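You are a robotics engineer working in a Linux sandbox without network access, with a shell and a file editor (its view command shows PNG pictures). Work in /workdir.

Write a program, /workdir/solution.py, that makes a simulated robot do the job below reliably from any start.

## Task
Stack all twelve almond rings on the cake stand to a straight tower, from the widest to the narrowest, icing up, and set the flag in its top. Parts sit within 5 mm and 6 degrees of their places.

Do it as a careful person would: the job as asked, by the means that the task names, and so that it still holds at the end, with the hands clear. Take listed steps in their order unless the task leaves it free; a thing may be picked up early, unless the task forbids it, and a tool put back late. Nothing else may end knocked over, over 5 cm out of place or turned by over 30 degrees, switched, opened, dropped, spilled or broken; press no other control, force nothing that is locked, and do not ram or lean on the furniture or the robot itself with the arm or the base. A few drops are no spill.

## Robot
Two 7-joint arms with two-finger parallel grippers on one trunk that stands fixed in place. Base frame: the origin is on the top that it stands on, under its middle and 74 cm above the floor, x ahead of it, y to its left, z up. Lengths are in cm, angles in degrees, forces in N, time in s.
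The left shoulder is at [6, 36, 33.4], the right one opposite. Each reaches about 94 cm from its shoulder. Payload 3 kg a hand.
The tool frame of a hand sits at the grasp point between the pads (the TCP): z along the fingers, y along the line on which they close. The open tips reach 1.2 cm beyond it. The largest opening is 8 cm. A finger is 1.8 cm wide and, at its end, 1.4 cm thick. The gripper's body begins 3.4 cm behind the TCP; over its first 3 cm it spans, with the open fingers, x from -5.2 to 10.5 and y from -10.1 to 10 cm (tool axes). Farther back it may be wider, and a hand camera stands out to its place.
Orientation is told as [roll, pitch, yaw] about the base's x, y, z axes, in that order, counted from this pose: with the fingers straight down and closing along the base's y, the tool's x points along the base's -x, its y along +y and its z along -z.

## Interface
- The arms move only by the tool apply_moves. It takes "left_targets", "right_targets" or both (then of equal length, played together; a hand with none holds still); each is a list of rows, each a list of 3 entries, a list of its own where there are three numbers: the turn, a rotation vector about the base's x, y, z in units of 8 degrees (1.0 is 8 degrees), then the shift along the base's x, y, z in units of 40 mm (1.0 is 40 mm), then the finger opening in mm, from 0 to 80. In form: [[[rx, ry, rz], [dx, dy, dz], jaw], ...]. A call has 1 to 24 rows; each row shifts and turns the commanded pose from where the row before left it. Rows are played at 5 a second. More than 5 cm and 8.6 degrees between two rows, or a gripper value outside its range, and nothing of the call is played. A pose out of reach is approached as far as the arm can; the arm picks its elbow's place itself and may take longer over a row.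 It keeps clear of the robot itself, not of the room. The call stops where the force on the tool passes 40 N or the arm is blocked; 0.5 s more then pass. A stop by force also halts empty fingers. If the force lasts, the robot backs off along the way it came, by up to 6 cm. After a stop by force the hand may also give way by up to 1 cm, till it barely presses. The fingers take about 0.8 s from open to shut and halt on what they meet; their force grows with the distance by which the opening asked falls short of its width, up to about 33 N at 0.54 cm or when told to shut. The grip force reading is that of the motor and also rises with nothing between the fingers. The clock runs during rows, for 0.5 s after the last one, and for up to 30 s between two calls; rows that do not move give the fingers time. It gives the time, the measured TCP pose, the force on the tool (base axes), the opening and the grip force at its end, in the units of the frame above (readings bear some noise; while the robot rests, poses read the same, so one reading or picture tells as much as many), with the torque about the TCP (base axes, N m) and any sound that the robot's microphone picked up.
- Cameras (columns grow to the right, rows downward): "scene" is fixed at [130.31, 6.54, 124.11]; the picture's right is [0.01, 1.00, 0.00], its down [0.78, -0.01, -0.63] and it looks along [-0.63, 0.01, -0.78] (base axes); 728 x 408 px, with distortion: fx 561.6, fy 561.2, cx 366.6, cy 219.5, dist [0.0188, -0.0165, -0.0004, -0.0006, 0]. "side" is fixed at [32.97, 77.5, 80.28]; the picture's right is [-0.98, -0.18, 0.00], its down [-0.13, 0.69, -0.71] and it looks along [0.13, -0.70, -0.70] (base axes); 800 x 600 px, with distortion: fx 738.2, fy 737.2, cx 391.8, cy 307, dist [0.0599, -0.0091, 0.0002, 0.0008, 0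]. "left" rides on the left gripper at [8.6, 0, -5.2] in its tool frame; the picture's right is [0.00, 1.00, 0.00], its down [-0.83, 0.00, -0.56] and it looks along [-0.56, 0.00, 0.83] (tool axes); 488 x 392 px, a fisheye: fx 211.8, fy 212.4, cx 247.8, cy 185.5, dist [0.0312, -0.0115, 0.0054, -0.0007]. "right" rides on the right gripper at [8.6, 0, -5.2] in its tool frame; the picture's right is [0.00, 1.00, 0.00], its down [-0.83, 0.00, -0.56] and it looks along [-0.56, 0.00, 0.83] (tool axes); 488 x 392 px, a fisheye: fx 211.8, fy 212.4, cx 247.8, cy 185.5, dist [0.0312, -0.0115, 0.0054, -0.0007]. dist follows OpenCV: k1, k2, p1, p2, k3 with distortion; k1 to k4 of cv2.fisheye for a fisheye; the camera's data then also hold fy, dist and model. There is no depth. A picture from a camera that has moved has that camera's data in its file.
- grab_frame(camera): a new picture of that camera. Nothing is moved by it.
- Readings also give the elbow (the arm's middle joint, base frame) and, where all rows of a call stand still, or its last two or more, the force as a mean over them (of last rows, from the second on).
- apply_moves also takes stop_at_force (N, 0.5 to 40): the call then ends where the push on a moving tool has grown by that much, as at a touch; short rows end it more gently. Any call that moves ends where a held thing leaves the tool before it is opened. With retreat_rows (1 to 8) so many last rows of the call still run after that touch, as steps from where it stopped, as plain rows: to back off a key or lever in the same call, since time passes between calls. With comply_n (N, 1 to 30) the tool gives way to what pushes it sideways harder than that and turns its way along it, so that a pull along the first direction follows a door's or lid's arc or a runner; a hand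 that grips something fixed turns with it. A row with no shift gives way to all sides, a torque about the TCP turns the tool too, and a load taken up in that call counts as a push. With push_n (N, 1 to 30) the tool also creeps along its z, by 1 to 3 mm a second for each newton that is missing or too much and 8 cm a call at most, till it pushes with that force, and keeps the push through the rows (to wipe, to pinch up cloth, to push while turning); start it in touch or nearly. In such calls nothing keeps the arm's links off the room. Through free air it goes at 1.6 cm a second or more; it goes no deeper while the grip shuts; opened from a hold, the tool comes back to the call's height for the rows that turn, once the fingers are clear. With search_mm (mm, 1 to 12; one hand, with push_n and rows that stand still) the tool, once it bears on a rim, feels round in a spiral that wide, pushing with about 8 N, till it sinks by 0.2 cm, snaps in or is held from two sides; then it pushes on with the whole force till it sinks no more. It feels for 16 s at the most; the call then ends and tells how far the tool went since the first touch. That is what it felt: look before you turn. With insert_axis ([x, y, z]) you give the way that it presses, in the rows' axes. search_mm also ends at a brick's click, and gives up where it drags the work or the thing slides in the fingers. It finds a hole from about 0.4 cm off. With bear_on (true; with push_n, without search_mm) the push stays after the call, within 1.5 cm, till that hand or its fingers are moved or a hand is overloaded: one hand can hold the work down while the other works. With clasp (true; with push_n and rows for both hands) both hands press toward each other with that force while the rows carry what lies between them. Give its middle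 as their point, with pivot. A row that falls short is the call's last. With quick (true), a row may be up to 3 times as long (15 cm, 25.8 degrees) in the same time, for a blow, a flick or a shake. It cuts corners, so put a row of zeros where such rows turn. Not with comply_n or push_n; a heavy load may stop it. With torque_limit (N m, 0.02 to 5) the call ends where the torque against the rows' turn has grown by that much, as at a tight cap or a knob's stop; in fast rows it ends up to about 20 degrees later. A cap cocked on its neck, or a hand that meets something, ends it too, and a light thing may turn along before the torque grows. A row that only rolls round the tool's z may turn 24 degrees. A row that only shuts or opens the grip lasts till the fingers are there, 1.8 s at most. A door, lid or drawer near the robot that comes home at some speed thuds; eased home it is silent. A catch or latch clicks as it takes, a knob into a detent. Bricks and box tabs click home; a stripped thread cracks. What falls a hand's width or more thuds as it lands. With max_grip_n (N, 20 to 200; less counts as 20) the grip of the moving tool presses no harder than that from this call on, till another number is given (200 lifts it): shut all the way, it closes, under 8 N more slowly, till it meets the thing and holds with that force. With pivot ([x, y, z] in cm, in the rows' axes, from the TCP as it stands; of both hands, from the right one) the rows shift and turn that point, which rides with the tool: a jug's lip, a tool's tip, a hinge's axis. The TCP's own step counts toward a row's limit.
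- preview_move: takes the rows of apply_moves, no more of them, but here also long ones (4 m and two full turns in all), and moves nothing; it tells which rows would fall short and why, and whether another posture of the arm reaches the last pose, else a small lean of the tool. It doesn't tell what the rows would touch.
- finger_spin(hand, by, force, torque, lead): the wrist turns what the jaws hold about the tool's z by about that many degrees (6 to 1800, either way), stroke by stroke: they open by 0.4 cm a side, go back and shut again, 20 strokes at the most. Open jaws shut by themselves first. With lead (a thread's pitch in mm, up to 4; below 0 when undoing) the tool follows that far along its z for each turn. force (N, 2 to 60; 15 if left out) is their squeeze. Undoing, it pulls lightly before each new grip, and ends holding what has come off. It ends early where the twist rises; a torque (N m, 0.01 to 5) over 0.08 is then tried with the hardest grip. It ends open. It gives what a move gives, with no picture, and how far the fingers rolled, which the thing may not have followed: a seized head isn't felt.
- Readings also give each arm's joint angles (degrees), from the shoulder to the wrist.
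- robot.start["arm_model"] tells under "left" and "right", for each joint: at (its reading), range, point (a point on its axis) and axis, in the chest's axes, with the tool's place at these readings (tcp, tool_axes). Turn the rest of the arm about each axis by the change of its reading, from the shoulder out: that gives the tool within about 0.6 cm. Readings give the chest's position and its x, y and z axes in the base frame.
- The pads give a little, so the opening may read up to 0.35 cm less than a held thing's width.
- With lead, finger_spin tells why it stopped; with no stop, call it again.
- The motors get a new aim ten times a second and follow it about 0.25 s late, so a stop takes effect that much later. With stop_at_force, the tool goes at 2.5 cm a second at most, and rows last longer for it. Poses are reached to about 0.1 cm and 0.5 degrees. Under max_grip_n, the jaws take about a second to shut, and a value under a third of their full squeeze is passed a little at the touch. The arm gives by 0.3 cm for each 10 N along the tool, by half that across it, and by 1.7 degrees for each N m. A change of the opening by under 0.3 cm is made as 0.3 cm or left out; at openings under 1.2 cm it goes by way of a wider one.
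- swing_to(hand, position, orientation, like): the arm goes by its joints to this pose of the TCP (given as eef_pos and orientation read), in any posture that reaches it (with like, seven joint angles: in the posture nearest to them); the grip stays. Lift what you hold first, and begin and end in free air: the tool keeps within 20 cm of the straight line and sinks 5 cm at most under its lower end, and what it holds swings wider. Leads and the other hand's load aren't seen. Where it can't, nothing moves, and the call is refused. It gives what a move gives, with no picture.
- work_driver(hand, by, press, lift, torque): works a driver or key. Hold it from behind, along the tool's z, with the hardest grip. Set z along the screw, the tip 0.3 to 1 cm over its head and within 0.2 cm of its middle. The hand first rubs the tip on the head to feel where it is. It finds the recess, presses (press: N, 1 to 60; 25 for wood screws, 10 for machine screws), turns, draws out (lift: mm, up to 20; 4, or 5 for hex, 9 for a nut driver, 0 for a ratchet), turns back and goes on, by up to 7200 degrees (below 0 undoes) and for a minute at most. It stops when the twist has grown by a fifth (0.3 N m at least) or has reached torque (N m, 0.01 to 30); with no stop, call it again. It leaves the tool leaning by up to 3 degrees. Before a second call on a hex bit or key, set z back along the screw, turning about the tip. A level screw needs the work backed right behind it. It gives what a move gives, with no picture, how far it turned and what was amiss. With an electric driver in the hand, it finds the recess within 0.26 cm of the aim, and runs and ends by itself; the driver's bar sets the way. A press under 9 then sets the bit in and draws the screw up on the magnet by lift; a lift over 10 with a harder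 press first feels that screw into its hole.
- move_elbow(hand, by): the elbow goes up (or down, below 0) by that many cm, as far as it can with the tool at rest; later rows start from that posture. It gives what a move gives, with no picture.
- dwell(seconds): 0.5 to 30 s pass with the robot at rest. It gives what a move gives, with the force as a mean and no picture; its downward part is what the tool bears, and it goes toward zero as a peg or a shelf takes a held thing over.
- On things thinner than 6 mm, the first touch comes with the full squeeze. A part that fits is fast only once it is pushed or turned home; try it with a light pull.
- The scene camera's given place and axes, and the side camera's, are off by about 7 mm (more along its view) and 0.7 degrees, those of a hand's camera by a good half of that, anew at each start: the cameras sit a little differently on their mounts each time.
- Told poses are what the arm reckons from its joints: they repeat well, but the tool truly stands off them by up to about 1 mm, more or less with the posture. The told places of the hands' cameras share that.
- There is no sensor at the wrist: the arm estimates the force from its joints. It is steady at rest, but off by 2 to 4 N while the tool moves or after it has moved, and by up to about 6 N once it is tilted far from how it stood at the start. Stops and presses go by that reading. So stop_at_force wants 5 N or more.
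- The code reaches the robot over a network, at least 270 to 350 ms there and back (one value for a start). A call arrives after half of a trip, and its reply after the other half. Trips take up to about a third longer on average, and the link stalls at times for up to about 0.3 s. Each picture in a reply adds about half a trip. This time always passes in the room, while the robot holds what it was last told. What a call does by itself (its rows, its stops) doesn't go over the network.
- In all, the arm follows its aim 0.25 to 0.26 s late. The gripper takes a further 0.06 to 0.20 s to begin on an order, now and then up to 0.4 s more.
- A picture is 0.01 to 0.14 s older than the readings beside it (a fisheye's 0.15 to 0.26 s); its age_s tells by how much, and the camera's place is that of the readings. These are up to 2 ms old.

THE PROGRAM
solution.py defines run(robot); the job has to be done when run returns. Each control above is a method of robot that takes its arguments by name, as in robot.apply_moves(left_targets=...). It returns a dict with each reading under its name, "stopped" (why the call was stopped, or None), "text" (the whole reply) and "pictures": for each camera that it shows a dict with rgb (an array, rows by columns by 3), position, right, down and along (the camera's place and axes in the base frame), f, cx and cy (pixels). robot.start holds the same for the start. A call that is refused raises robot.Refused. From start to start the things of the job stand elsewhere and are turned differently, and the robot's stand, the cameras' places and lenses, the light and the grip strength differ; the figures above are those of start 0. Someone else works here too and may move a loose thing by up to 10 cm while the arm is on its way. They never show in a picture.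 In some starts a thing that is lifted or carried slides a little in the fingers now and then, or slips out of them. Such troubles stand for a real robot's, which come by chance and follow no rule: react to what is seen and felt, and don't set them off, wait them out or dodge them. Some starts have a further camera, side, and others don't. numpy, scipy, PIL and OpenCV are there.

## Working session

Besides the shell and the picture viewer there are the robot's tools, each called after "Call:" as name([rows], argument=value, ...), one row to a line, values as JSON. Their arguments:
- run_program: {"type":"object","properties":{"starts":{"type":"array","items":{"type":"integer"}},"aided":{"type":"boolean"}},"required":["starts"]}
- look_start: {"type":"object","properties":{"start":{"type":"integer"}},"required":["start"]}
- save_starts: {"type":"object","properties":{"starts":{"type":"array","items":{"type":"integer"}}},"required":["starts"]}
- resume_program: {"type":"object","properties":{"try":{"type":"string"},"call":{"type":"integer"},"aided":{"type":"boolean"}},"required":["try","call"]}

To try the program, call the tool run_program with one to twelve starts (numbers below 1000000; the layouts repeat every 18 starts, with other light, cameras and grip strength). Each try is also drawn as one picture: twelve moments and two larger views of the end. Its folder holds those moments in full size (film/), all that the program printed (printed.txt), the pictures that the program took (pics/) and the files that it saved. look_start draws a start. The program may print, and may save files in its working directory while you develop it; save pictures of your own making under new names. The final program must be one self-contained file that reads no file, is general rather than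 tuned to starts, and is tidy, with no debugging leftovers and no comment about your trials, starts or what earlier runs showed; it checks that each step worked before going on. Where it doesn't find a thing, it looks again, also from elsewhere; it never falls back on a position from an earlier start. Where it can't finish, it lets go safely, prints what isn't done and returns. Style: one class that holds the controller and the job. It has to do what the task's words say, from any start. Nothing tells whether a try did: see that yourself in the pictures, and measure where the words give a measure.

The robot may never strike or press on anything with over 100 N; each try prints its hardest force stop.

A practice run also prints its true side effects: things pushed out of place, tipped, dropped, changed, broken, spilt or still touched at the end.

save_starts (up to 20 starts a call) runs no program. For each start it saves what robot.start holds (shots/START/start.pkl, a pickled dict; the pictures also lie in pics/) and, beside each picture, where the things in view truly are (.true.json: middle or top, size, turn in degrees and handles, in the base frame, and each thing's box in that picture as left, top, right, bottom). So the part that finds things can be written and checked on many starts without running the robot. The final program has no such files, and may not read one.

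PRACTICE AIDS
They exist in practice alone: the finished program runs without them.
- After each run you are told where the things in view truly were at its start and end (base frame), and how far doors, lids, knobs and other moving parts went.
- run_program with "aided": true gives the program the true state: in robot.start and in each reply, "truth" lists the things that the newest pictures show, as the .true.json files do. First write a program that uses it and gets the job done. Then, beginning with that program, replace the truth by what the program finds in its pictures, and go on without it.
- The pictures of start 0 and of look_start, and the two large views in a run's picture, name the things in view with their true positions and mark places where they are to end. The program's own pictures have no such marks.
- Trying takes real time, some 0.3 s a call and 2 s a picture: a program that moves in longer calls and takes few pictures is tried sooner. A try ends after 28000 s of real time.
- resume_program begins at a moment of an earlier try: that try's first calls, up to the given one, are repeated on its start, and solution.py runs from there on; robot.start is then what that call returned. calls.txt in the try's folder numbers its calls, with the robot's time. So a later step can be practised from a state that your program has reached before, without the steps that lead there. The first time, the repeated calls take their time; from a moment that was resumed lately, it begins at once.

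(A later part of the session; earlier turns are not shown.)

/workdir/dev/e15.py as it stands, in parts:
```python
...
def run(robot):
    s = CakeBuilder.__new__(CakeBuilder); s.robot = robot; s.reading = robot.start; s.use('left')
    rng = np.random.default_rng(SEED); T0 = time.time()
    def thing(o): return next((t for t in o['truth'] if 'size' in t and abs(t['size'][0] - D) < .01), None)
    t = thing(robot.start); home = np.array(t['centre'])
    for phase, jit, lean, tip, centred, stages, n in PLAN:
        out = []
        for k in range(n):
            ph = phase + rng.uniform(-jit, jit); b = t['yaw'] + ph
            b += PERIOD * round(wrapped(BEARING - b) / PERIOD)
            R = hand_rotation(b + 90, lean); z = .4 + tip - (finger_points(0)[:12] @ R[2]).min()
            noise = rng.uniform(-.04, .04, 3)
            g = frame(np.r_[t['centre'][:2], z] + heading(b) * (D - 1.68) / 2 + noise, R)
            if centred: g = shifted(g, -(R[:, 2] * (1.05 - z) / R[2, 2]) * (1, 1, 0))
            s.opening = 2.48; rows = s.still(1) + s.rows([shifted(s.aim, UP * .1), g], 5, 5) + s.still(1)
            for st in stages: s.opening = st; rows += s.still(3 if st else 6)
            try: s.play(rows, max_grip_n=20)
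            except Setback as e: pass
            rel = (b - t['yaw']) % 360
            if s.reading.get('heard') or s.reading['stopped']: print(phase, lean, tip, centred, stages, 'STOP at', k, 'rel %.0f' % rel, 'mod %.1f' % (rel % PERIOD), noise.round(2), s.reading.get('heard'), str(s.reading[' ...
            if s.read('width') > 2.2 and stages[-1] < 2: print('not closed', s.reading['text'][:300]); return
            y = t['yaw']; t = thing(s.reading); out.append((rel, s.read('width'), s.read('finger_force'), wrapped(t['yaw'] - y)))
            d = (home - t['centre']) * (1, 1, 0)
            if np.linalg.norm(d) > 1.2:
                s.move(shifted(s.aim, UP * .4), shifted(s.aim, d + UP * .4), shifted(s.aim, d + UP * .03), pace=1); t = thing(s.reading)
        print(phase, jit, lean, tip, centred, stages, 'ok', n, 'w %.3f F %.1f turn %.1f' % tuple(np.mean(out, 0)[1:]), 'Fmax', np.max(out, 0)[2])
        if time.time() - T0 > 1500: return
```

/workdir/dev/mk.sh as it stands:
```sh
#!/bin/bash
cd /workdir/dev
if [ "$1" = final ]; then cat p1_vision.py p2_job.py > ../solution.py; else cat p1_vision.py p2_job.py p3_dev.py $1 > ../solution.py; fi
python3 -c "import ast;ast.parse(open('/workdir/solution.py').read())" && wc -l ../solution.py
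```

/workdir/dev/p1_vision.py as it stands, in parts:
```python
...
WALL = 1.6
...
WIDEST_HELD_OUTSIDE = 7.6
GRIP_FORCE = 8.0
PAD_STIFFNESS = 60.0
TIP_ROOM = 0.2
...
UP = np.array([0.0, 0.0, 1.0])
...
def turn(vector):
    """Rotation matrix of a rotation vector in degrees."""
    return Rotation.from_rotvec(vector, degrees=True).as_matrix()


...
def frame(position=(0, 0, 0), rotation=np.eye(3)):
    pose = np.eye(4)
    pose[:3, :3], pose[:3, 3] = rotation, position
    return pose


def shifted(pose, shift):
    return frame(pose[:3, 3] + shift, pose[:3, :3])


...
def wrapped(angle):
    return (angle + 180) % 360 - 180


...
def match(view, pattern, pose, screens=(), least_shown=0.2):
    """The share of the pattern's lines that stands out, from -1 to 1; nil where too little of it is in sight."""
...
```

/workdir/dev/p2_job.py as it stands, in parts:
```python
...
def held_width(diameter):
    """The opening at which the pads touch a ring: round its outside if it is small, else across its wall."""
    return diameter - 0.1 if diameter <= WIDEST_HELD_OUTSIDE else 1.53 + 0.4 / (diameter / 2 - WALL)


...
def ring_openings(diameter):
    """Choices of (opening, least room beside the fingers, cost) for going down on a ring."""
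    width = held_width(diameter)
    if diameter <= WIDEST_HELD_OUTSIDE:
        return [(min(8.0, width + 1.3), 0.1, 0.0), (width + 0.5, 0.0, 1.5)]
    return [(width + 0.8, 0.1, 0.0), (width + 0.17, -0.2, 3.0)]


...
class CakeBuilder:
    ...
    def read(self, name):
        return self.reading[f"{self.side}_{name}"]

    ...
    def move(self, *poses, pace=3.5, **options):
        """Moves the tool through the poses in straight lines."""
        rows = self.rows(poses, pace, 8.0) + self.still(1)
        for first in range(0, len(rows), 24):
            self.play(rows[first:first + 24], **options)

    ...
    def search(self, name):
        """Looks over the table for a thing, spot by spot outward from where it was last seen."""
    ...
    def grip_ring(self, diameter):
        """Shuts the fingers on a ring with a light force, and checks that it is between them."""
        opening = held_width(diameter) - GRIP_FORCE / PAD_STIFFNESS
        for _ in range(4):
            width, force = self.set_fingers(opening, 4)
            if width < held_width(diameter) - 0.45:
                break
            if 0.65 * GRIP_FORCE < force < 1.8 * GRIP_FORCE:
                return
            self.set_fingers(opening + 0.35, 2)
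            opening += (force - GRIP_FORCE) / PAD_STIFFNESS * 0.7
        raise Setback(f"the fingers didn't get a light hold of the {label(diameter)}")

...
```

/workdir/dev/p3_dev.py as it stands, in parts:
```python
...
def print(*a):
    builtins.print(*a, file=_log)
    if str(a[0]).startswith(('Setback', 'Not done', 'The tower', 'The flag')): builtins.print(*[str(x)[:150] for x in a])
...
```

Call:
run_program(starts=[1,3,6,7], aided=true)

```text
start 1: the program ran to its end; ended at 118 s after 61 calls; force stops 0; side effects: ringcake ring6 broken; picture: runs/033_start1/film.png
truly, at the start (base frame, cm): china cake stand middle [37.1, 6.7, 1.7], turned 45.0 degrees; almond ring middle [9.5, -14.3, 1.1], turned 46.0 degrees; almond ring middle [59.5, 33.7, 1.1], turned 79.0 degrees; almond ring middle [29.4, -13.6, 1.1], turned 120.0 degrees; almond ring middle [59.2, 14.1, 1.1], turned 153.0 degrees; almond ring middle [70.6, 23.5, 1.1], turned -170.0 degrees; almond ring middle [19.2, -2.0, 1.1], turned -129.0 degrees; almond ring middle [47.6, 25.8, 1.1], turned -96.0 degrees; almond ring middle [19.1, -26.5, 1.1], turned -55.0 degrees; almond ring middle [9.5, -14.3, 1.1], turned -18.0 degrees; almond ring middle [59.5, 33.7, 1.1], turned 15.0 degrees; almond ring middle [29.4, -13.6, 1.1], turned 56.0 degrees; almond ring middle [59.2, 14.1, 1.1], turned 89.0 degrees; marzipan top with flag middle [50.4, 16.8, 4.2], turned 52.0 degrees; almond ring tray middle [58.7, 23.9, 0.7], turned 42.0 degrees
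truly, at the end (base frame, cm): china cake stand middle [37.1, 6.7, 1.7], turned 45.0 degrees; almond ring middle [9.5, -14.3, 1.1], turned 46.0 degrees; almond ring middle [59.5, 33.7, 1.1], turned 79.0 degrees; almond ring middle [29.4, -13.6, 1.1], turned 120.0 degrees; almond ring middle [59.2, 14.1, 1.1], turned 153.0 degrees; almond ring middle [70.6, 23.5, 1.1], turned -170.0 degrees; almond ring middle [19.2, -2.0, 1.1], turned -129.0 degrees; almond ring middle [1435.4, -77.8, -6073.3], turned -105.0 degrees; almond ring middle [19.1, -26.5, 1.1], turned -55.0 degrees; almond ring middle [9.5, -14.3, 1.1], turned -18.0 degrees; almond ring middle [59.5, 33.7, 1.1], turned 15.0 degrees; almond ring middle [29.4, -13.6, 1.1], turned 56.0 degrees; almond ring middle [59.2, 14.1, 1.1], turned 89.0 degrees; marzipan top with flag middle [50.4, 16.8, 4.2], turned 52.0 degrees; almond ring sheet middle [19.0, -14.1, 0.4], turned 46.0 degrees
9.2 broke at cap 28 [22.3, 23.1, 22.9]
the move was cut short (out of reach)
the move was cut short (out of reach)
the move was cut short (out of reach)
the move was cut short (out of reach)
the move was cut short (out of reach)
the move was cut short (out of reach)
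the move was cut short (out of reach)
the move was cut short (out of reach)
the move was cut short (out of reach)
the move was cut short (out of reach)
the move was cut short (out of reach)
the move was cut short (out of reach)
the move was cut short (out of reach)
the move was cut short (out of reach)
the move was cut short (out of reach)
the move was cut short (out of reach)
the move was cut short (out of reach)
the move was cut short (out of reach)
the move was cut short (out of reach)
the move was cut short (out of reach)
the move was cut short (out of reach)
the move was cut short (out of reach)
8.4 never broke [0.0, 0.1, 0.1, 0.1, 0.0, 0.1]

start 3: the program ran to its end; ended at 136 s after 60 calls; force stops 1, the hardest at 73 N; side effects: ringcake ring6 broken; ringcake ring7 broken; picture: runs/033_start3/film.png
truly, at the start (base frame, cm): china cake stand middle [37.1, 6.7, 1.7], turned 45.0 degrees; almond ring middle [9.3, -14.8, 1.1], turned 48.0 degrees; almond ring middle [60.9, 35.9, 1.1], turned 75.0 degrees; almond ring middle [29.2, -13.4, 1.1], turned 122.0 degrees; almond ring middle [59.1, 16.3, 1.1], turned 149.0 degrees; almond ring middle [71.1, 24.9, 1.1], turned -174.0 degrees; almond ring middle [18.6, -2.2, 1.1], turned -127.0 degrees; almond ring middle [48.4, 28.8, 1.1], turned -100.0 degrees; almond ring middle [19.4, -24.9, 1.1], turned 165.0 degrees; almond ring middle [9.3, -14.8, 1.1], turned -16.0 degrees; almond ring middle [60.9, 35.9, 1.1], turned 11.0 degrees; almond ring middle [29.2, -13.4, 1.1], turned 58.0 degrees; almond ring middle [59.1, 16.3, 1.1], turned 85.0 degrees; marzipan top with flag middle [50.5, 19.7, 4.2], turned 48.0 degrees; almond ring tray middle [59.3, 26.1, 0.7], turned 38.0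 degrees
truly, at the end (base frame, cm): china cake stand middle [37.1, 6.7, 1.7], turned 45.0 degrees; almond ring middle [9.3, -14.8, 1.1], turned 48.0 degrees; almond ring middle [60.5, 36.1, 1.1], turned 75.0 degrees; almond ring middle [29.2, -13.4, 1.1], turned 122.0 degrees; almond ring middle [58.8, 16.5, 1.1], turned 149.0 degrees; almond ring middle [70.8, 25.1, 1.1], turned -174.0 degrees; almond ring middle [18.6, -2.2, 1.1], turned -127.0 degrees; almond ring middle [1435.5, -77.2, -6073.3], turned -103.0 degrees; almond ring middle [1506.2, -147.9, -6073.3], turned 173.0 degrees; almond ring middle [9.3, -14.8, 1.1], turned -16.0 degrees; almond ring middle [60.5, 36.1, 1.1], turned 11.0 degrees; almond ring middle [29.2, -13.4, 1.1], turned 58.0 degrees; almond ring middle [58.8, 16.5, 1.1], turned 85.0 degrees; marzipan top with flag middle [50.2, 19.9, 4.2], turned 48.0 degrees; almond ring sheet middle [18.8, -14.2, 0.4], turned 48.0 degrees
9.2 broke at cap 26 [17.4, 20.8, 21.4]
the move was cut short (stopped in row 2 (left hand): the force on the tool pass
8.4 broke at cap 24 [17.1, 17.7, 18.0]

start 6: the program crashed; ended at 89 s after 39 calls; force stops 0; side effects: ringcake ring6 broken; bit~0/6 is still touched; picture: runs/033_start6/film.png
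truly, at the start (base frame, cm): china cake stand middle [37.1, 6.7, 1.7], turned 45.0 degrees; almond ring middle [8.8, -15.1, 1.1], turned 47.0 degrees; almond ring middle [57.5, 37.3, 1.1], turned 90.0 degrees; almond ring middle [28.8, -13.9, 1.1], turned 121.0 degrees; almond ring middle [61.1, 17.9, 1.1], turned 164.0 degrees; almond ring middle [70.4, 29.4, 1.1], turned -159.0 degrees; almond ring middle [17.0, -2.4, 1.1], turned 62.0 degrees; almond ring middle [47.4, 27.1, 1.1], turned -85.0 degrees; almond ring middle [18.8, -27.0, 1.1], turned -54.0 degrees; almond ring middle [8.8, -15.1, 1.1], turned -17.0 degrees; almond ring middle [57.5, 37.3, 1.1], turned 26.0 degrees; almond ring middle [28.8, -13.9, 1.1], turned 57.0 degrees; almond ring middle [61.1, 17.9, 1.1], turned 100.0 degrees; marzipan top with flag middle [51.9, 18.9, 4.2], turned 63.0 degrees; almond ring tray middle [58.7, 27.4, 0.7], turned 53.0 degrees
truly, at the end (base frame, cm): china cake stand middle [37.1, 6.7, 1.7], turned 45.0 degrees; almond ring middle [8.8, -15.1, 1.1], turned 47.0 degrees; almond ring middle [57.3, 37.3, 1.1], turned 90.0 degrees; almond ring middle [28.8, -13.9, 1.1], turned 121.0 degrees; almond ring middle [60.9, 18.0, 1.1], turned 164.0 degrees; almond ring middle [70.2, 29.5, 1.1], turned -159.0 degrees; almond ring middle [17.0, -2.4, 1.1], turned 62.0 degrees; almond ring middle [1435.4, -77.8, -6073.3], turned -91.0 degrees; almond ring middle [18.8, -27.0, 1.1], turned -54.0 degrees; almond ring middle [8.8, -15.1, 1.1], turned -17.0 degrees; almond ring middle [57.3, 37.3, 1.1], turned 26.0 degrees; almond ring middle [28.8, -13.9, 1.1], turned 57.0 degrees; almond ring middle [60.9, 18.0, 1.1], turned 100.0 degrees; marzipan top with flag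 middle [51.8, 18.9, 4.2], turned 63.0 degrees; almond ring tray middle [58.5, 27.5, 0.7], turned 53.0 degrees; chocolate ball middle [53.5, 26.0, -34.1], turned 45.0 degrees
Traceback (most recent call last):
  File "solution.py", line 1307, in run
    s.play(s.still(2) + s.rows([g], 5, 5) + s.still(1))
    ~~~~~~^^^^^^^^^^^^^^^^^^^^^^^^^^^^^^^^^^^^^^^^^^^^^
  File "solution.py", line 762, in play
    self.reading = self.robot.apply_moves(**{f"{self.side}_targets": rows}, **options)
                   ~~~~~~~~~~~~~~~~~~~~~~^^^^^^^^^^^^^^^^^^^^^^^^^^^^^^^^^^^^^^^^^^^^^
Refused: the rows must be a list of 1 to 24 entries

start 7: the program ran to its end; ended at 100 s after 51 calls; force stops 0; side effects: ringcake ring6 broken; picture: runs/033_start7/film.png
truly, at the start (base frame, cm): china cake stand middle [38.4, 6.0, 1.7], turned 48.0 degrees; almond ring middle [9.2, -13.2, 1.1], turned 45.0 degrees; almond ring middle [58.7, 35.4, 1.1], turned 90.0 degrees; almond ring middle [29.1, -12.9, 1.1], turned 119.0 degrees; almond ring middle [62.0, 16.0, 1.1], turned 164.0 degrees; almond ring middle [71.5, 27.3, 1.1], turned -159.0 degrees; almond ring middle [19.2, -1.1, 1.1], turned -130.0 degrees; almond ring middle [48.5, 25.3, 1.1], turned -85.0 degrees; almond ring middle [18.2, -28.1, 1.1], turned -19.0 degrees; almond ring middle [9.2, -13.2, 1.1], turned -19.0 degrees; almond ring middle [58.7, 35.4, 1.1], turned 26.0 degrees; almond ring middle [29.1, -12.9, 1.1], turned 55.0 degrees; almond ring middle [62.0, 16.0, 1.1], turned 100.0 degrees; marzipan top with flag middle [52.9, 17.0, 4.2], turned 63.0 degrees; almond ring tray middle [59.8, 25.5, 0.7], turned 53.0 degrees
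truly, at the end (base frame, cm): china cake stand middle [38.4, 6.0, 1.7], turned 48.0 degrees; almond ring middle [9.2, -13.2, 1.1], turned 45.0 degrees; almond ring middle [58.7, 35.4, 1.1], turned 90.0 degrees; almond ring middle [29.1, -12.9, 1.1], turned 119.0 degrees; almond ring middle [62.0, 16.0, 1.1], turned 164.0 degrees; almond ring middle [71.5, 27.4, 1.1], turned -159.0 degrees; almond ring middle [19.2, -1.1, 1.1], turned -130.0 degrees; almond ring middle [1435.5, -77.2, -6073.3], turned -93.0 degrees; almond ring middle [18.2, -28.1, 1.1], turned -19.0 degrees; almond ring middle [9.2, -13.2, 1.1], turned -19.0 degrees; almond ring middle [58.7, 35.4, 1.1], turned 26.0 degrees; almond ring middle [29.1, -12.9, 1.1], turned 55.0 degrees; almond ring middle [62.0, 16.0, 1.1], turned 100.0 degrees; marzipan top with flag middle [52.9, 17.1, 4.2], turned 63.0 degrees; almond ring sheet middle [18.7, -13.1, 0.4], turned 45.0 degrees
9.2 broke at cap 22 [17.4, 17.9, 17.5]
the move was cut short (out of reach)
the move was cut short (out of reach)
the move was cut short (out of reach)
the move was cut short (out of reach)
the move was cut short (out of reach)
the move was cut short (out of reach)
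the move was cut short (out of reach)
the move was cut short (out of reach)
the move was cut short (out of reach)
the move was cut short (out of reach)
the move was cut short (out of reach)
the move was cut short (out of reach)
the move was cut short (out of reach)
the move was cut short (out of reach)
the move was cut short (out of reach)
the move was cut short (out of reach)
the move was cut short (out of reach)
the move was cut short (out of reach)
the move was cut short (out of reach)
the move was cut short (out of reach)
the move was cut short (out of reach)
the move was cut short (out of reach)
8.4 never broke [0.1, 0.1, 0.1, 0.1, 0.0, 0.0]
```

```bash
cd /workdir/dev; sed -i "s/rows += s.still(3 if st else 6)/rows += s.still(2 if st else 6)/" e15.py
cat p1_vision.py p2_job.py e15.py > ../solution.py; echo 'SEED=2; D=8.4; PERIOD=360/14; BEARING=135; PLAN=[(0,180,0,.2,1,[1.87,1.55],50)]*5' >> ../solution.py
```

```text
(no output)
```

Call:
resume_program(try="028_start6", call=207, aided=true)

```text
start 6: the program ran to its end; ended at 473 s after 40 calls; force stops 1, the hardest at 99 N; side effects: ringcake ring7 broken; bit~0/6 is still touched; picture: runs/034_start6/film.png
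truly, at the start (base frame, cm): china cake stand middle [37.1, 6.7, 1.7], turned 45.0 degrees; almond ring middle [8.8, -15.1, 1.1], turned 47.0 degrees; almond ring middle [57.5, 37.3, 1.1], turned 90.0 degrees; almond ring middle [28.8, -13.9, 1.1], turned 121.0 degrees; almond ring middle [61.1, 17.9, 1.1], turned 164.0 degrees; almond ring middle [70.4, 29.4, 1.1], turned -159.0 degrees; almond ring middle [17.0, -2.4, 1.1], turned 62.0 degrees; almond ring middle [47.4, 27.1, 1.1], turned -85.0 degrees; almond ring middle [18.8, -27.0, 1.1], turned -54.0 degrees; almond ring middle [8.8, -15.1, 1.1], turned -17.0 degrees; almond ring middle [57.5, 37.3, 1.1], turned 26.0 degrees; almond ring middle [28.8, -13.9, 1.1], turned 57.0 degrees; almond ring middle [61.1, 17.9, 1.1], turned 100.0 degrees; marzipan top with flag middle [51.9, 18.9, 4.2], turned 63.0 degrees; almond ring tray middle [58.7, 27.4, 0.7], turned 53.0 degrees
truly, at the end (base frame, cm): china cake stand middle [37.1, 6.7, 1.7], turned 45.0 degrees; almond ring middle [37.1, 6.6, 4.1], turned 76.0 degrees; almond ring middle [37.1, 6.7, 5.4], turned 44.0 degrees; almond ring middle [37.2, 6.6, 6.7], turned 135.0 degrees; almond ring middle [37.1, 6.6, 8.0], turned 126.0 degrees; almond ring middle [37.1, 6.6, 9.3], turned 161.0 degrees; almond ring middle [37.1, 6.7, 10.6], turned 101.0 degrees; almond ring middle [37.1, 6.7, 11.9], turned -120.0 degrees; almond ring middle [1506.1, -148.5, -6073.3], turned -52.0 degrees; almond ring middle [8.5, -14.9, 1.1], turned -17.0 degrees; almond ring middle [56.3, 37.2, 1.1], turned 28.0 degrees; almond ring middle [29.2, -13.3, 1.1], turned 58.0 degrees; almond ring middle [60.8, 17.6, 1.1], turned 100.0 degrees; marzipan top with flag middle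 [51.9, 18.9, 4.2], turned 63.0 degrees; almond ring sheet middle [18.3, -14.0, 0.4], turned 48.0 degrees; pink cake box left front ear middle [26.4, -7.2, -35.9], turned to -0.0 degrees (shut 90.0, open 0.0)
truly, parts that move: pink cake box left front ear turns from 90 (shut) to 0 (open) degrees: -0 at the start, -0 to -0 on the way, -0 at the end
0 0 0.2 1 [1.87, 1.55] STOP at 38 rel 179 mod 25.0 [-0.01  0.02 -0.03] crash stopped in row 11 (left hand): the force on the tool passed  [[202.38, 1.71, 6.4, 0.0], [196.63, 1.71, 7.6, 2.0]]
```

```bash
cd /workdir/dev; cat p1_vision.py p2_job.py e15.py > ../solution.py; echo 'SEED=5; D=8.4; PERIOD=360/14; BEARING=135; PLAN=[(0,180,0,.2,1,[1.38],25)]*6' >> ../solution.py
```

```text
(no output)
```

Call:
resume_program(try="028_start6", call=207, aided=true)

```text
start 6: the program ran to its end; ended at 836 s after 157 calls; force stops 0; side effects: ringcake ring7 is still touched; picture: runs/035_start6/film.png
truly, at the start (base frame, cm): china cake stand middle [37.1, 6.7, 1.7], turned 45.0 degrees; almond ring middle [8.8, -15.1, 1.1], turned 47.0 degrees; almond ring middle [57.5, 37.3, 1.1], turned 90.0 degrees; almond ring middle [28.8, -13.9, 1.1], turned 121.0 degrees; almond ring middle [61.1, 17.9, 1.1], turned 164.0 degrees; almond ring middle [70.4, 29.4, 1.1], turned -159.0 degrees; almond ring middle [17.0, -2.4, 1.1], turned 62.0 degrees; almond ring middle [47.4, 27.1, 1.1], turned -85.0 degrees; almond ring middle [18.8, -27.0, 1.1], turned -54.0 degrees; almond ring middle [8.8, -15.1, 1.1], turned -17.0 degrees; almond ring middle [57.5, 37.3, 1.1], turned 26.0 degrees; almond ring middle [28.8, -13.9, 1.1], turned 57.0 degrees; almond ring middle [61.1, 17.9, 1.1], turned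 100.0 degrees; marzipan top with flag middle [51.9, 18.9, 4.2], turned 63.0 degrees; almond ring tray middle [58.7, 27.4, 0.7], turned 53.0 degrees
truly, at the end (base frame, cm): china cake stand middle [37.1, 6.7, 1.7], turned 45.0 degrees; almond ring middle [37.1, 6.6, 4.1], turned 76.0 degrees; almond ring middle [37.1, 6.7, 5.4], turned 44.0 degrees; almond ring middle [37.2, 6.6, 6.7], turned 135.0 degrees; almond ring middle [37.1, 6.6, 8.0], turned 126.0 degrees; almond ring middle [37.1, 6.6, 9.3], turned 161.0 degrees; almond ring middle [37.1, 6.7, 10.6], turned 101.0 degrees; almond ring middle [37.1, 6.7, 11.9], turned -120.0 degrees; almond ring middle [20.2, -2.5, 1.1], turned 16.0 degrees; almond ring middle [8.5, -15.4, 1.1], turned -17.0 degrees; almond ring middle [56.3, 37.2, 1.1], turned 28.0 degrees; almond ring middle [29.2, -13.9, 1.1], turned 58.0 degrees; almond ring middle [60.8, 17.6, 1.1], turned 100.0 degrees; marzipan top with flag middle [51.9, 18.9, 4.2], turned 63.0 degrees; almond ring sheet middle [18.3, -14.6, 0.4], turned 47.0 degrees; pink cake box left front ear middle [26.4, -7.2, -35.9], turned to -0.0 degrees (shut 90.0, open 0.0)
truly, parts that move: pink cake box left front ear turns from 90 (shut) to 0 (open) degrees: -0 at the start, -0 to -0 on the way, -0 at the end
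0 180 0 0.2 1 [1.38] ok 25 w 1.639 F 13.1 turn 0.2 Fmax 17.7
0 180 0 0.2 1 [1.38] ok 25 w 1.637 F 13.4 turn -0.0 Fmax 18.3
0 180 0 0.2 1 [1.38] ok 25 w 1.620 F 12.8 turn 0.7 Fmax 17.6
0 180 0 0.2 1 [1.38] ok 25 w 1.649 F 13.9 turn 0.6 Fmax 17.9
0 180 0 0.2 1 [1.38] ok 25 w 1.627 F 12.8 turn 0.4 Fmax 17.5
0 180 0 0.2 1 [1.38] ok 25 w 1.642 F 14.2 turn 1.0 Fmax 18.1
```

```bash
cd /workdir/dev; python3 - <<'EOF'
s=open('e15.py').read()
s=s.replace("""            if np.linalg.norm(d) > 1.2:
                s.move(shifted(s.aim, UP * .4), shifted(s.aim, d + UP * .4), shifted(s.aim, d + UP * .03), pace=1); t = thing(s.reading)""",
"""            back = wrapped(BEARING - phase - t['yaw']) if PERIOD == 360 else 0
            if np.linalg.norm(d) > 1.2 or abs(back) > 12:
                c = np.array(t['centre']); new = frame(c + d, turn(UP * back)) @ frame(-c) @ s.aim
                s.move(shifted(s.aim, UP * .4), shifted(new, UP * .4), shifted(new, UP * .03), pace=1); t = thing(s.reading)""")
open('e15.py','w').write(s)
EOF
cat p1_vision.py p2_job.py e15.py > ../solution.py; echo 'SEED=6; D=8.4; PERIOD=360; BEARING=135; PLAN=[(182,4,0,.2,1,[1.38],90),(207,3,0,.2,1,[1.38],50),(182,4,0,.2,1,[1.55],100)]' >> ../solution.py
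```

```text
(no output)
```

Call:
resume_program(try="028_start6", call=207, aided=true)

```text
start 6: the program ran to its end; ended at 867 s after 183 calls; force stops 1, the hardest at 291 N; side effects: ringcake ring7 broken; picture: runs/036_start6/film.png
truly, at the start (base frame, cm): china cake stand middle [37.1, 6.7, 1.7], turned 45.0 degrees; almond ring middle [8.8, -15.1, 1.1], turned 47.0 degrees; almond ring middle [57.5, 37.3, 1.1], turned 90.0 degrees; almond ring middle [28.8, -13.9, 1.1], turned 121.0 degrees; almond ring middle [61.1, 17.9, 1.1], turned 164.0 degrees; almond ring middle [70.4, 29.4, 1.1], turned -159.0 degrees; almond ring middle [17.0, -2.4, 1.1], turned 62.0 degrees; almond ring middle [47.4, 27.1, 1.1], turned -85.0 degrees; almond ring middle [18.8, -27.0, 1.1], turned -54.0 degrees; almond ring middle [8.8, -15.1, 1.1], turned -17.0 degrees; almond ring middle [57.5, 37.3, 1.1], turned 26.0 degrees; almond ring middle [28.8, -13.9, 1.1], turned 57.0 degrees; almond ring middle [61.1, 17.9, 1.1], turned 100.0 degrees; marzipan top with flag middle [51.9, 18.9, 4.2], turned 63.0 degrees; almond ring tray middle [58.7, 27.4, 0.7], turned 53.0 degrees
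truly, at the end (base frame, cm): china cake stand middle [37.1, 6.7, 1.7], turned 45.0 degrees; almond ring middle [37.1, 6.6, 4.1], turned 76.0 degrees; almond ring middle [37.1, 6.7, 5.4], turned 44.0 degrees; almond ring middle [37.2, 6.6, 6.7], turned 135.0 degrees; almond ring middle [37.1, 6.6, 8.0], turned 126.0 degrees; almond ring middle [37.1, 6.6, 9.3], turned 161.0 degrees; almond ring middle [37.1, 6.7, 10.6], turned 101.0 degrees; almond ring middle [37.1, 6.7, 11.9], turned -120.0 degrees; almond ring middle [1506.1, -148.5, -6073.3], turned -40.0 degrees; almond ring middle [7.9, -15.5, 1.1], turned -17.0 degrees; almond ring middle [56.3, 37.2, 1.1], turned 28.0 degrees; almond ring middle [28.8, -13.9, 1.1], turned 57.0 degrees; almond ring middle [60.8, 17.6, 1.1], turned 100.0 degrees; marzipan top with flag middle [51.9, 18.9, 4.2], turned 63.0 degrees; almond ring sheet middle [16.8, -14.1, 0.4], turned 48.0 degrees; pink cake box left front ear middle [26.4, -7.2, -35.9], turned to -0.0 degrees (shut 90.0, open 0.0)
truly, parts that move: pink cake box left front ear turns from 90 (shut) to 0 (open) degrees: -0 at the start, -0 to -0 on the way, -0 at the end
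182 4 0 0.2 1 [1.38] ok 90 w 1.591 F 10.4 turn 0.0 Fmax 13.5
207 3 0 0.2 1 [1.38] ok 50 w 1.634 F 13.5 turn 0.8 Fmax 14.5
182 0 0.2 1 [1.55] STOP at 33 rel 179 mod 179.3 [ 0.03  0.   -0.  ] crash stopped in row 7 (left hand): the force on the tool passed i [[180.11, 1.62, 2.8, 1.0], [185.39, 1.62, 4.3, -1.0]]
```

```bash
cd /workdir/dev; cat p1_vision.py p2_job.py e15.py > ../solution.py; echo 'SEED=7; D=8.4; PERIOD=360; BEARING=135; PLAN=[(180,3,0,.2,1,[1.45],100),(207,3,-14,.2,0,[1.45],60),(180,4,-14,.2,0,[1.45],60),(180,3,0,.2,1,[1.45],100)]' >> ../solution.py
```

```text
(no output)
```

Call:
resume_program(try="028_start6", call=207, aided=true)

```text
start 6: the program ran to its end; ended at 1351 s after 346 calls; force stops 0; side effects: ringcake ring7 is still touched; picture: runs/037_start6/film.png
truly, at the start (base frame, cm): china cake stand middle [37.1, 6.7, 1.7], turned 45.0 degrees; almond ring middle [8.8, -15.1, 1.1], turned 47.0 degrees; almond ring middle [57.5, 37.3, 1.1], turned 90.0 degrees; almond ring middle [28.8, -13.9, 1.1], turned 121.0 degrees; almond ring middle [61.1, 17.9, 1.1], turned 164.0 degrees; almond ring middle [70.4, 29.4, 1.1], turned -159.0 degrees; almond ring middle [17.0, -2.4, 1.1], turned 62.0 degrees; almond ring middle [47.4, 27.1, 1.1], turned -85.0 degrees; almond ring middle [18.8, -27.0, 1.1], turned -54.0 degrees; almond ring middle [8.8, -15.1, 1.1], turned -17.0 degrees; almond ring middle [57.5, 37.3, 1.1], turned 26.0 degrees; almond ring middle [28.8, -13.9, 1.1], turned 57.0 degrees; almond ring middle [61.1, 17.9, 1.1], turned 100.0 degrees; marzipan top with flag middle [51.9, 18.9, 4.2], turned 63.0 degrees; almond ring tray middle [58.7, 27.4, 0.7], turned 53.0 degrees
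truly, at the end (base frame, cm): china cake stand middle [37.1, 6.7, 1.7], turned 45.0 degrees; almond ring middle [37.1, 6.6, 4.1], turned 76.0 degrees; almond ring middle [37.1, 6.7, 5.4], turned 44.0 degrees; almond ring middle [37.2, 6.6, 6.7], turned 135.0 degrees; almond ring middle [37.1, 6.6, 8.0], turned 126.0 degrees; almond ring middle [37.1, 6.6, 9.3], turned 161.0 degrees; almond ring middle [37.1, 6.7, 10.6], turned 101.0 degrees; almond ring middle [37.1, 6.7, 11.9], turned -120.0 degrees; almond ring middle [20.1, -2.8, 1.1], turned -44.0 degrees; almond ring middle [8.5, -15.4, 1.1], turned -17.0 degrees; almond ring middle [56.3, 37.2, 1.1], turned 28.0 degrees; almond ring middle [29.2, -13.9, 1.1], turned 58.0 degrees; almond ring middle [60.8, 17.6, 1.1], turned 100.0 degrees; marzipan top with flag middle [51.9, 18.9, 4.2], turned 63.0 degrees; almond ring sheet middle [18.3, -14.6, 0.4], turned 47.0 degrees; pink cake box left front ear middle [26.4, -7.2, -35.9], turned to -0.0 degrees (shut 90.0, open 0.0)
truly, parts that move: pink cake box left front ear turns from 90 (shut) to 0 (open) degrees: -0 at the start, -0 to -0 on the way, -0 at the end
180 3 0 0.2 1 [1.45] ok 100 w 1.590 F 8.7 turn 0.5 Fmax 10.6
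207 3 -14 0.2 0 [1.45] ok 60 w 1.623 F 7.5 turn -1.2 Fmax 10.6
180 4 -14 0.2 0 [1.45] ok 60 w 1.607 F 7.5 turn -3.2 Fmax 10.6
180 3 0 0.2 1 [1.45] ok 100 w 1.590 F 8.8 turn 0.4 Fmax 10.8
```

```bash
cd /workdir/runs; python3 - <<'EOF'
import re,glob,collections
st=collections.defaultdict(list)
for f in sorted(glob.glob('0*/log.txt')):
    if int(f[:3])<11: continue
    D=None; got=False
    for l in open(f):
        m=re.match(r'== ring (\S+)',l)
        if m: D=float(m[1]); got=False
        if l.startswith('== flag'): D=None
        m=re.search(r'mv#\d+ t\d+ (\d+) .* w (\S+) (\S+) F',l)
        if m and D and not got and m[1]=='4' and float(m[3])>1.2:
            st[D].append((float(m[2]),float(m[3]))); got=True
for D in sorted(st,reverse=True): print(D,' '.join('%.2f/%.0f'%x for x in st[D]))
EOF
```

```text
14.0 1.63/7 1.60/6 1.60/5 1.64/6 1.64/8 1.59/6 1.62/8 1.62/7 1.62/4
13.2 1.63/9 1.64/12 1.60/3 1.60/5 1.61/6 1.62/8 1.65/9 1.60/5
12.4 1.61/7 1.60/8 1.60/4 1.60/6 1.61/6 1.59/8 1.64/6 1.62/8 1.62/5
11.6 1.59/5 1.67/7 1.66/9 1.66/5 1.59/4 1.59/5 1.65/10 1.65/9 1.60/6
10.8 1.68/8 1.67/12 1.66/8 1.69/6 1.66/11 1.62/9 1.68/8
10.0 1.68/8 1.62/6 1.68/6 1.64/6 1.64/8 1.68/11 1.62/4
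9.2 1.66/8 1.67/6 1.68/8 1.72/5 1.65/8 1.68/5 1.71/7
8.4 1.63/4 1.69/5 1.66/5 1.61/3 1.70/10 1.65/4 1.65/3
7.6 1.75/6 1.68/4 7.49/6 7.51/11 7.50/10 7.53/8
6.8 6.73/6 6.72/8 6.73/7 6.71/11 6.75/7
6.0 5.96/8 5.96/8 5.93/6 5.92/8 5.96/8
5.2 5.15/8 5.14/5 5.12/7 5.11/10 5.15/7
```

```bash
cd /workdir/dev; python3 - <<'EOF'
s=open('p1_vision.py').read()
s=s.replace("GRIP_FORCE = 8.0\n","GRIP_FORCE = 12.0\nGRIP_RANGE = (5.0, 18.0)\n")
open('p1_vision.py','w').write(s)
s=open('p2_job.py').read()
s=s.replace("return diameter - 0.1 if diameter <= WIDEST_HELD_OUTSIDE else 1.53 + 0.4 / (diameter / 2 - WALL)","return diameter - 0.04 if diameter <= WIDEST_HELD_OUTSIDE else WALL + 0.02")
s=s.replace("(width + 0.5, 0.0, 1.5)","(min(8.0, width + 0.45), 0.0, 1.5)")
s=s.replace("if 0.65 * GRIP_FORCE < force < 1.8 * GRIP_FORCE:","if GRIP_RANGE[0] < force < GRIP_RANGE[1]:")
open('p2_job.py','w').write(s)
EOF
./mk.sh
```

```text
1357 ../solution.py
```

Call:
run_program(starts=[9,10,11,13,15,16], aided=true)

```text
start 9: the program ran to its end; ended at 519 s after 318 calls; force stops 0; side effects: ringcake flag broken; picture: runs/038_start9/film.png
truly, at the start (base frame, cm): china cake stand middle [38.9, 6.6, 1.7], turned 51.0 degrees; almond ring middle [11.1, -17.5, 1.1], turned 49.0 degrees; almond ring middle [59.3, 37.1, 1.1], turned 90.0 degrees; almond ring middle [30.9, -15.8, 1.1], turned 123.0 degrees; almond ring middle [62.8, 17.7, 1.1], turned 164.0 degrees; almond ring middle [72.1, 29.2, 1.1], turned -159.0 degrees; almond ring middle [20.1, -4.7, 1.1], turned -126.0 degrees; almond ring middle [49.2, 26.9, 1.1], turned -85.0 degrees; almond ring middle [23.2, -29.5, 1.1], turned -141.0 degrees; almond ring middle [11.1, -17.5, 1.1], turned -15.0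 degrees; almond ring middle [59.3, 37.1, 1.1], turned 26.0 degrees; almond ring middle [30.9, -15.8, 1.1], turned 59.0 degrees; almond ring middle [62.8, 17.7, 1.1], turned 100.0 degrees; marzipan top with flag middle [53.7, 18.7, 4.2], turned 63.0 degrees; almond ring tray middle [60.4, 27.2, 0.7], turned 53.0 degrees
truly, at the end (base frame, cm): china cake stand middle [38.9, 6.6, 1.7], turned 51.0 degrees; almond ring middle [39.0, 6.5, 4.1], turned 100.0 degrees; almond ring middle [39.0, 6.6, 5.4], turned 49.0 degrees; almond ring middle [39.0, 6.6, 6.7], turned 150.0 degrees; almond ring middle [39.0, 6.6, 8.0], turned 142.0 degrees; almond ring middle [38.9, 6.6, 9.3], turned 171.0 degrees; almond ring middle [38.9, 6.6, 10.5], turned -101.0 degrees; almond ring middle [38.9, 6.6, 11.8], turned -120.0 degrees; almond ring middle [38.9, 6.7, 13.1], turned -110.0 degrees; almond ring middle [38.9, 6.5, 14.4], turned 32.0 degrees; almond ring middle [38.9, 6.6, 15.7], turned -20.0 degrees; almond ring middle [38.9, 6.6, 17.0], turned 78.0 degrees; almond ring middle [38.9, 6.7, 18.3], turned 85.0 degrees; marzipan top with flag middle [40.2, 7.7, 21.8], turned 46.0 degrees; almond ring sheet middle [20.5, -16.8, 0.4], turned 49.0 degrees
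The flag sits 0.21 cm off its place.
The tower stands and the flag is set.

start 10: the program ran to its end; ended at 491 s after 313 calls; force stops 0; side effects: none; picture: runs/038_start10/film.png
truly, at the start (base frame, cm): china cake stand middle [37.1, 6.7, 1.7], turned 45.0 degrees; almond ring middle [9.5, -16.1, 1.1], turned 50.0 degrees; almond ring middle [58.3, 35.0, 1.1], turned 92.0 degrees; almond ring middle [29.3, -14.0, 1.1], turned 124.0 degrees; almond ring middle [62.6, 15.8, 1.1], turned 166.0 degrees; almond ring middle [71.5, 27.7, 1.1], turned -157.0 degrees; almond ring middle [18.3, -3.1, 1.1], turned -125.0 degrees; almond ring middle [48.6, 24.5, 1.1], turned -83.0 degrees; almond ring middle [18.5, -29.1, 1.1], turned -116.0 degrees; almond ring middle [9.5, -16.1, 1.1], turned -14.0 degrees; almond ring middle [58.3, 35.0, 1.1], turned 28.0 degrees; almond ring middle [29.3, -14.0, 1.1], turned 60.0 degrees; almond ring middle [62.6, 15.8, 1.1], turned 102.0 degrees; marzipan top with flag middle [53.4, 16.4, 4.2], turned 65.0 degrees; almond ring tray middle [59.8, 25.2, 0.7], turned 55.0 degrees
truly, at the end (base frame, cm): china cake stand middle [37.1, 6.7, 1.7], turned 45.0 degrees; almond ring middle [37.0, 6.7, 4.1], turned 100.0 degrees; almond ring middle [37.1, 6.7, 5.4], turned 61.0 degrees; almond ring middle [37.2, 6.7, 6.7], turned 141.0 degrees; almond ring middle [37.1, 6.7, 8.0], turned 141.0 degrees; almond ring middle [37.2, 6.8, 9.3], turned 161.0 degrees; almond ring middle [37.1, 6.7, 10.5], turned -67.0 degrees; almond ring middle [37.1, 6.7, 11.8], turned -123.0 degrees; almond ring middle [37.1, 6.7, 13.1], turned -76.0 degrees; almond ring middle [37.1, 6.6, 14.4], turned 30.0 degrees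; almond ring middle [37.1, 6.7, 15.7], turned -15.0 degrees; almond ring middle [37.2, 6.7, 17.0], turned 82.0 degrees; almond ring middle [37.0, 6.7, 18.3], turned 130.0 degrees; marzipan top with flag middle [38.3, 7.8, 21.8], turned 46.0 degrees; almond ring sheet middle [18.9, -15.2, 0.4], turned 50.0 degrees
Setback: the move was cut short (stopped in row 5 (left hand): the held thing left the tool; the commanded pose is now the measured one).
The flag sits 0.13 cm off its place.
The tower stands and the flag is set.

start 11: the program ran to its end; ended at 495 s after 303 calls; force stops 0; side effects: none; picture: runs/038_start11/film.png
truly, at the start (base frame, cm): china cake stand middle [38.3, 5.6, 1.7], turned -129.0 degrees; almond ring middle [9.6, -17.3, 1.1], turned 49.0 degrees; almond ring middle [62.6, 36.4, 1.1], turned 74.0 degrees; almond ring middle [29.5, -15.4, 1.1], turned 123.0 degrees; almond ring middle [60.6, 16.8, 1.1], turned 148.0 degrees; almond ring middle [72.8, 25.2, 1.1], turned -175.0 degrees; almond ring middle [18.6, -4.5, 1.1], turned -126.0 degrees; almond ring middle [50.1, 29.4, 1.1], turned -101.0 degrees; almond ring middle [21.5, -28.1, 1.1], turned 28.0 degrees; almond ring middle [9.6, -17.3, 1.1], turned -15.0 degrees; almond ring middle [62.6, 36.4, 1.1], turned 10.0 degrees; almond ring middle [29.5, -15.4, 1.1], turned 59.0 degrees; almond ring middle [60.6, 16.8, 1.1], turned 84.0 degrees; marzipan top with flag middle [52.2, 20.3, 4.2], turned 47.0 degrees; almond ring tray middle [61.0, 26.6, 0.7], turned 37.0 degrees
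truly, at the end (base frame, cm): china cake stand middle [38.3, 5.6, 1.7], turned -129.0 degrees; almond ring middle [38.3, 5.5, 4.1], turned 115.0 degrees; almond ring middle [38.2, 5.6, 5.4], turned -53.0 degrees; almond ring middle [38.2, 5.6, 6.7], turned 144.0 degrees; almond ring middle [38.3, 5.5, 8.0], turned 119.0 degrees; almond ring middle [38.3, 5.5, 9.3], turned 150.0 degrees; almond ring middle [38.3, 5.6, 10.5], turned -91.0 degrees; almond ring middle [38.3, 5.6, 11.8], turned -130.0 degrees; almond ring middle [38.2, 5.5, 13.1], turned 57.0 degrees; almond ring middle [38.2, 5.5, 14.4], turned 32.0 degrees; almond ring middle [38.3, 5.5, 15.7], turned -30.0 degrees; almond ring middle [38.3, 5.5, 17.0], turned 77.0 degrees; almond ring middle [38.3, 5.6, 18.3], turned 55.0 degrees; marzipan top with flag middle [39.7, 6.4, 21.8], turned 30.0 degrees; almond ring sheet middle [19.1, -16.5, 0.4], turned 49.0 degrees
The flag sits 0.19 cm off its place.
The tower stands and the flag is set.

start 13: the program ran to its end; ended at 455 s after 287 calls; force stops 0; side effects: none; picture: runs/038_start13/film.png
truly, at the start (base frame, cm): china cake stand middle [36.2, 11.7, 1.7], turned 46.0 degrees; almond ring middle [7.5, -15.7, 1.1], turned 50.0 degrees; almond ring middle [58.5, 38.2, 1.1], turned 84.0 degrees; almond ring middle [27.3, -13.5, 1.1], turned 124.0 degrees; almond ring middle [59.9, 18.5, 1.1], turned 158.0 degrees; almond ring middle [70.4, 29.0, 1.1], turned -165.0 degrees; almond ring middle [16.2, -2.7, 1.1], turned -125.0 degrees; almond ring middle [46.1, 28.1, 1.1], turned -52.0 degrees; almond ring middle [18.0, -27.1, 1.1], turned -51.0 degrees; almond ring middle [7.5, -15.7, 1.1], turned -14.0 degrees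; almond ring middle [58.5, 38.2, 1.1], turned 20.0 degrees; almond ring middle [27.3, -13.5, 1.1], turned 60.0 degrees; almond ring middle [59.9, 18.5, 1.1], turned 94.0 degrees; marzipan top with flag middle [51.0, 20.5, 4.2], turned 57.0 degrees; almond ring tray middle [58.6, 28.3, 0.7], turned 47.0 degrees
truly, at the end (base frame, cm): china cake stand middle [36.2, 11.7, 1.7], turned 46.0 degrees; almond ring middle [36.2, 11.7, 4.1], turned 85.0 degrees; almond ring middle [36.2, 11.7, 5.4], turned 52.0 degrees; almond ring middle [36.2, 11.7, 6.7], turned -164.0 degrees; almond ring middle [36.1, 11.7, 8.0], turned 140.0 degrees; almond ring middle [36.2, 11.7, 9.3], turned 172.0 degrees; almond ring middle [36.2, 11.7, 10.5], turned -87.0 degrees; almond ring middle [36.2, 11.7, 11.8], turned -81.0 degrees; almond ring middle [36.0, 11.7, 13.1], turned -78.0 degrees; almond ring middle [36.2, 11.8, 14.4], turned 27.0 degrees; almond ring middle [36.2, 11.7, 15.7], turned -25.0 degrees; almond ring middle [36.1, 11.7, 17.0], turned 88.0 degrees; almond ring middle [36.2, 11.7, 18.3], turned 129.0 degrees; marzipan top with flag middle [37.4, 13.0, 21.8], turned 48.0 degrees; almond ring tray middle [58.5, 28.3, 0.7], turned 47.0 degrees
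The flag sits 0.24 cm off its place.
The tower stands and the flag is set.

start 15: the program ran to its end; ended at 606 s after 358 calls; force stops 0; side effects: none; picture: runs/038_start15/film.png
truly, at the start (base frame, cm): china cake stand middle [38.2, 7.4, 1.7], turned 43.0 degrees; almond ring middle [10.7, -17.4, 1.1], turned 51.0 degrees; almond ring middle [58.8, 36.9, 1.1], turned 82.0 degrees; almond ring middle [30.5, -15.0, 1.1], turned 125.0 degrees; almond ring middle [59.7, 17.2, 1.1], turned 156.0 degrees; almond ring middle [70.5, 27.4, 1.1], turned -167.0 degrees; almond ring middle [19.3, -4.3, 1.1], turned -124.0 degrees; almond ring middle [47.4, 28.2, 1.1], turned -93.0 degrees; almond ring middle [21.3, -28.7, 1.1], turned -50.0 degrees; almond ring middle [10.7, -17.4, 1.1], turned -13.0 degrees; almond ring middle [58.8, 36.9, 1.1], turned 18.0 degrees; almond ring middle [30.5, -15.0, 1.1], turned 61.0 degrees; almond ring middle [59.7, 17.2, 1.1], turned 92.0 degrees; marzipan top with flag middle [50.8, 19.4, 4.2], turned 55.0 degrees; almond ring tray middle [58.6, 27.0, 0.7], turned 45.0 degrees; almond ring sheet middle [20.1, -16.3, 0.4], turned 51.0 degrees
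truly, at the end (base frame, cm): china cake stand middle [38.2, 7.4, 1.7], turned 43.0 degrees; almond ring middle [38.1, 7.4, 4.1], turned 109.0 degrees; almond ring middle [38.2, 7.4, 5.4], turned 47.0 degrees; almond ring middle [38.1, 7.5, 6.7], turned 150.0 degrees; almond ring middle [38.2, 7.4, 8.0], turned 141.0 degrees; almond ring middle [38.2, 7.4, 9.3], turned 161.0 degrees; almond ring middle [38.2, 7.4, 10.5], turned -89.0 degrees; almond ring middle [38.2, 7.3, 11.8], turned -120.0 degrees; almond ring middle [38.1, 7.3, 13.1], turned -10.0 degrees; almond ring middle [38.2, 7.3, 14.4], turned 30.0 degrees; almond ring middle [38.1, 7.4, 15.7], turned -20.0 degrees; almond ring middle [38.2, 7.4, 17.0], turned 97.0 degrees; almond ring middle [38.2, 7.5, 18.3], turned 70.0 degrees; marzipan top with flag middle [39.3, 8.5, 21.8], turned 46.0 degrees; almond ring sheet middle [20.1, -16.3, 0.4], turned 51.0 degrees; almond ring tray middle [58.6, 27.0, 0.7], turned 45.0 degrees
Setback: the move was cut short (stopped in row 4 (left hand): the held thing left the tool; the commanded pose is now the measured one).
Setback: the move was cut short (stopped in row 4 (left hand): the held thing left the tool; the commanded pose is now the measured one).
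Setback: the move was cut short (stopped in row 4 (left hand): the held thing left the tool; the commanded pose is now the measured one).
The flag sits 0.19 cm off its place.
The tower stands and the flag is set.

start 16: the program ran to its end; ended at 462 s after 287 calls; force stops 0; side effects: none; picture: runs/038_start16/film.png
truly, at the start (base frame, cm): china cake stand middle [39.6, 8.4, 1.7], turned 44.0 degrees; almond ring middle [8.9, -16.5, 1.1], turned 52.0 degrees; almond ring middle [61.9, 34.9, 1.1], turned 88.0 degrees; almond ring middle [28.7, -13.5, 1.1], turned 126.0 degrees; almond ring middle [64.7, 15.4, 1.1], turned 162.0 degrees; almond ring middle [74.5, 26.5, 1.1], turned -161.0 degrees; almond ring middle [17.2, -3.2, 1.1], turned -123.0 degrees; almond ring middle [51.4, 25.1, 1.1], turned -87.0 degrees; almond ring middle [19.9, -27.5, 1.1], turned -49.0 degrees; almond ring middle [8.9, -16.5, 1.1], turned -12.0 degrees; almond ring middle [61.9, 34.9, 1.1], turned 24.0 degrees; almond ring middle [28.7, -13.5, 1.1], turned 62.0 degrees; almond ring middle [64.7, 15.4, 1.1], turned 98.0 degrees; marzipan top with flag middle [55.6, 16.7, 4.2], turned 61.0 degrees; almond ring tray middle [62.7, 25.0, 0.7], turned 51.0 degrees
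truly, at the end (base frame, cm): china cake stand middle [39.6, 8.4, 1.7], turned 44.0 degrees; almond ring middle [39.5, 8.5, 4.1], turned 93.0 degrees; almond ring middle [39.6, 8.4, 5.4], turned 39.0 degrees; almond ring middle [39.6, 8.4, 6.7], turned 151.0 degrees; almond ring middle [39.6, 8.4, 8.0], turned 141.0 degrees; almond ring middle [39.6, 8.4, 9.3], turned 171.0 degrees; almond ring middle [39.6, 8.4, 10.5], turned -87.0 degrees; almond ring middle [39.6, 8.4, 11.8], turned -120.0 degrees; almond ring middle [39.6, 8.4, 13.1], turned -15.0 degrees; almond ring middle [39.6, 8.4, 14.4], turned 40.0 degrees; almond ring middle [39.6, 8.4, 15.7], turned -25.0 degrees; almond ring middle [39.6, 8.4, 17.0], turned 82.0 degrees; almond ring middle [39.6, 8.3, 18.3], turned 75.0 degrees; marzipan top with flag middle [40.8, 9.6, 21.8], turned 46.0 degrees; almond ring sheet middle [18.3, -15.1, 0.4], turned 52.0 degrees; almond ring tray middle [62.6, 25.0, 0.7], turned 51.0 degrees
The flag sits 0.07 cm off its place.
The tower stands and the flag is set.
```

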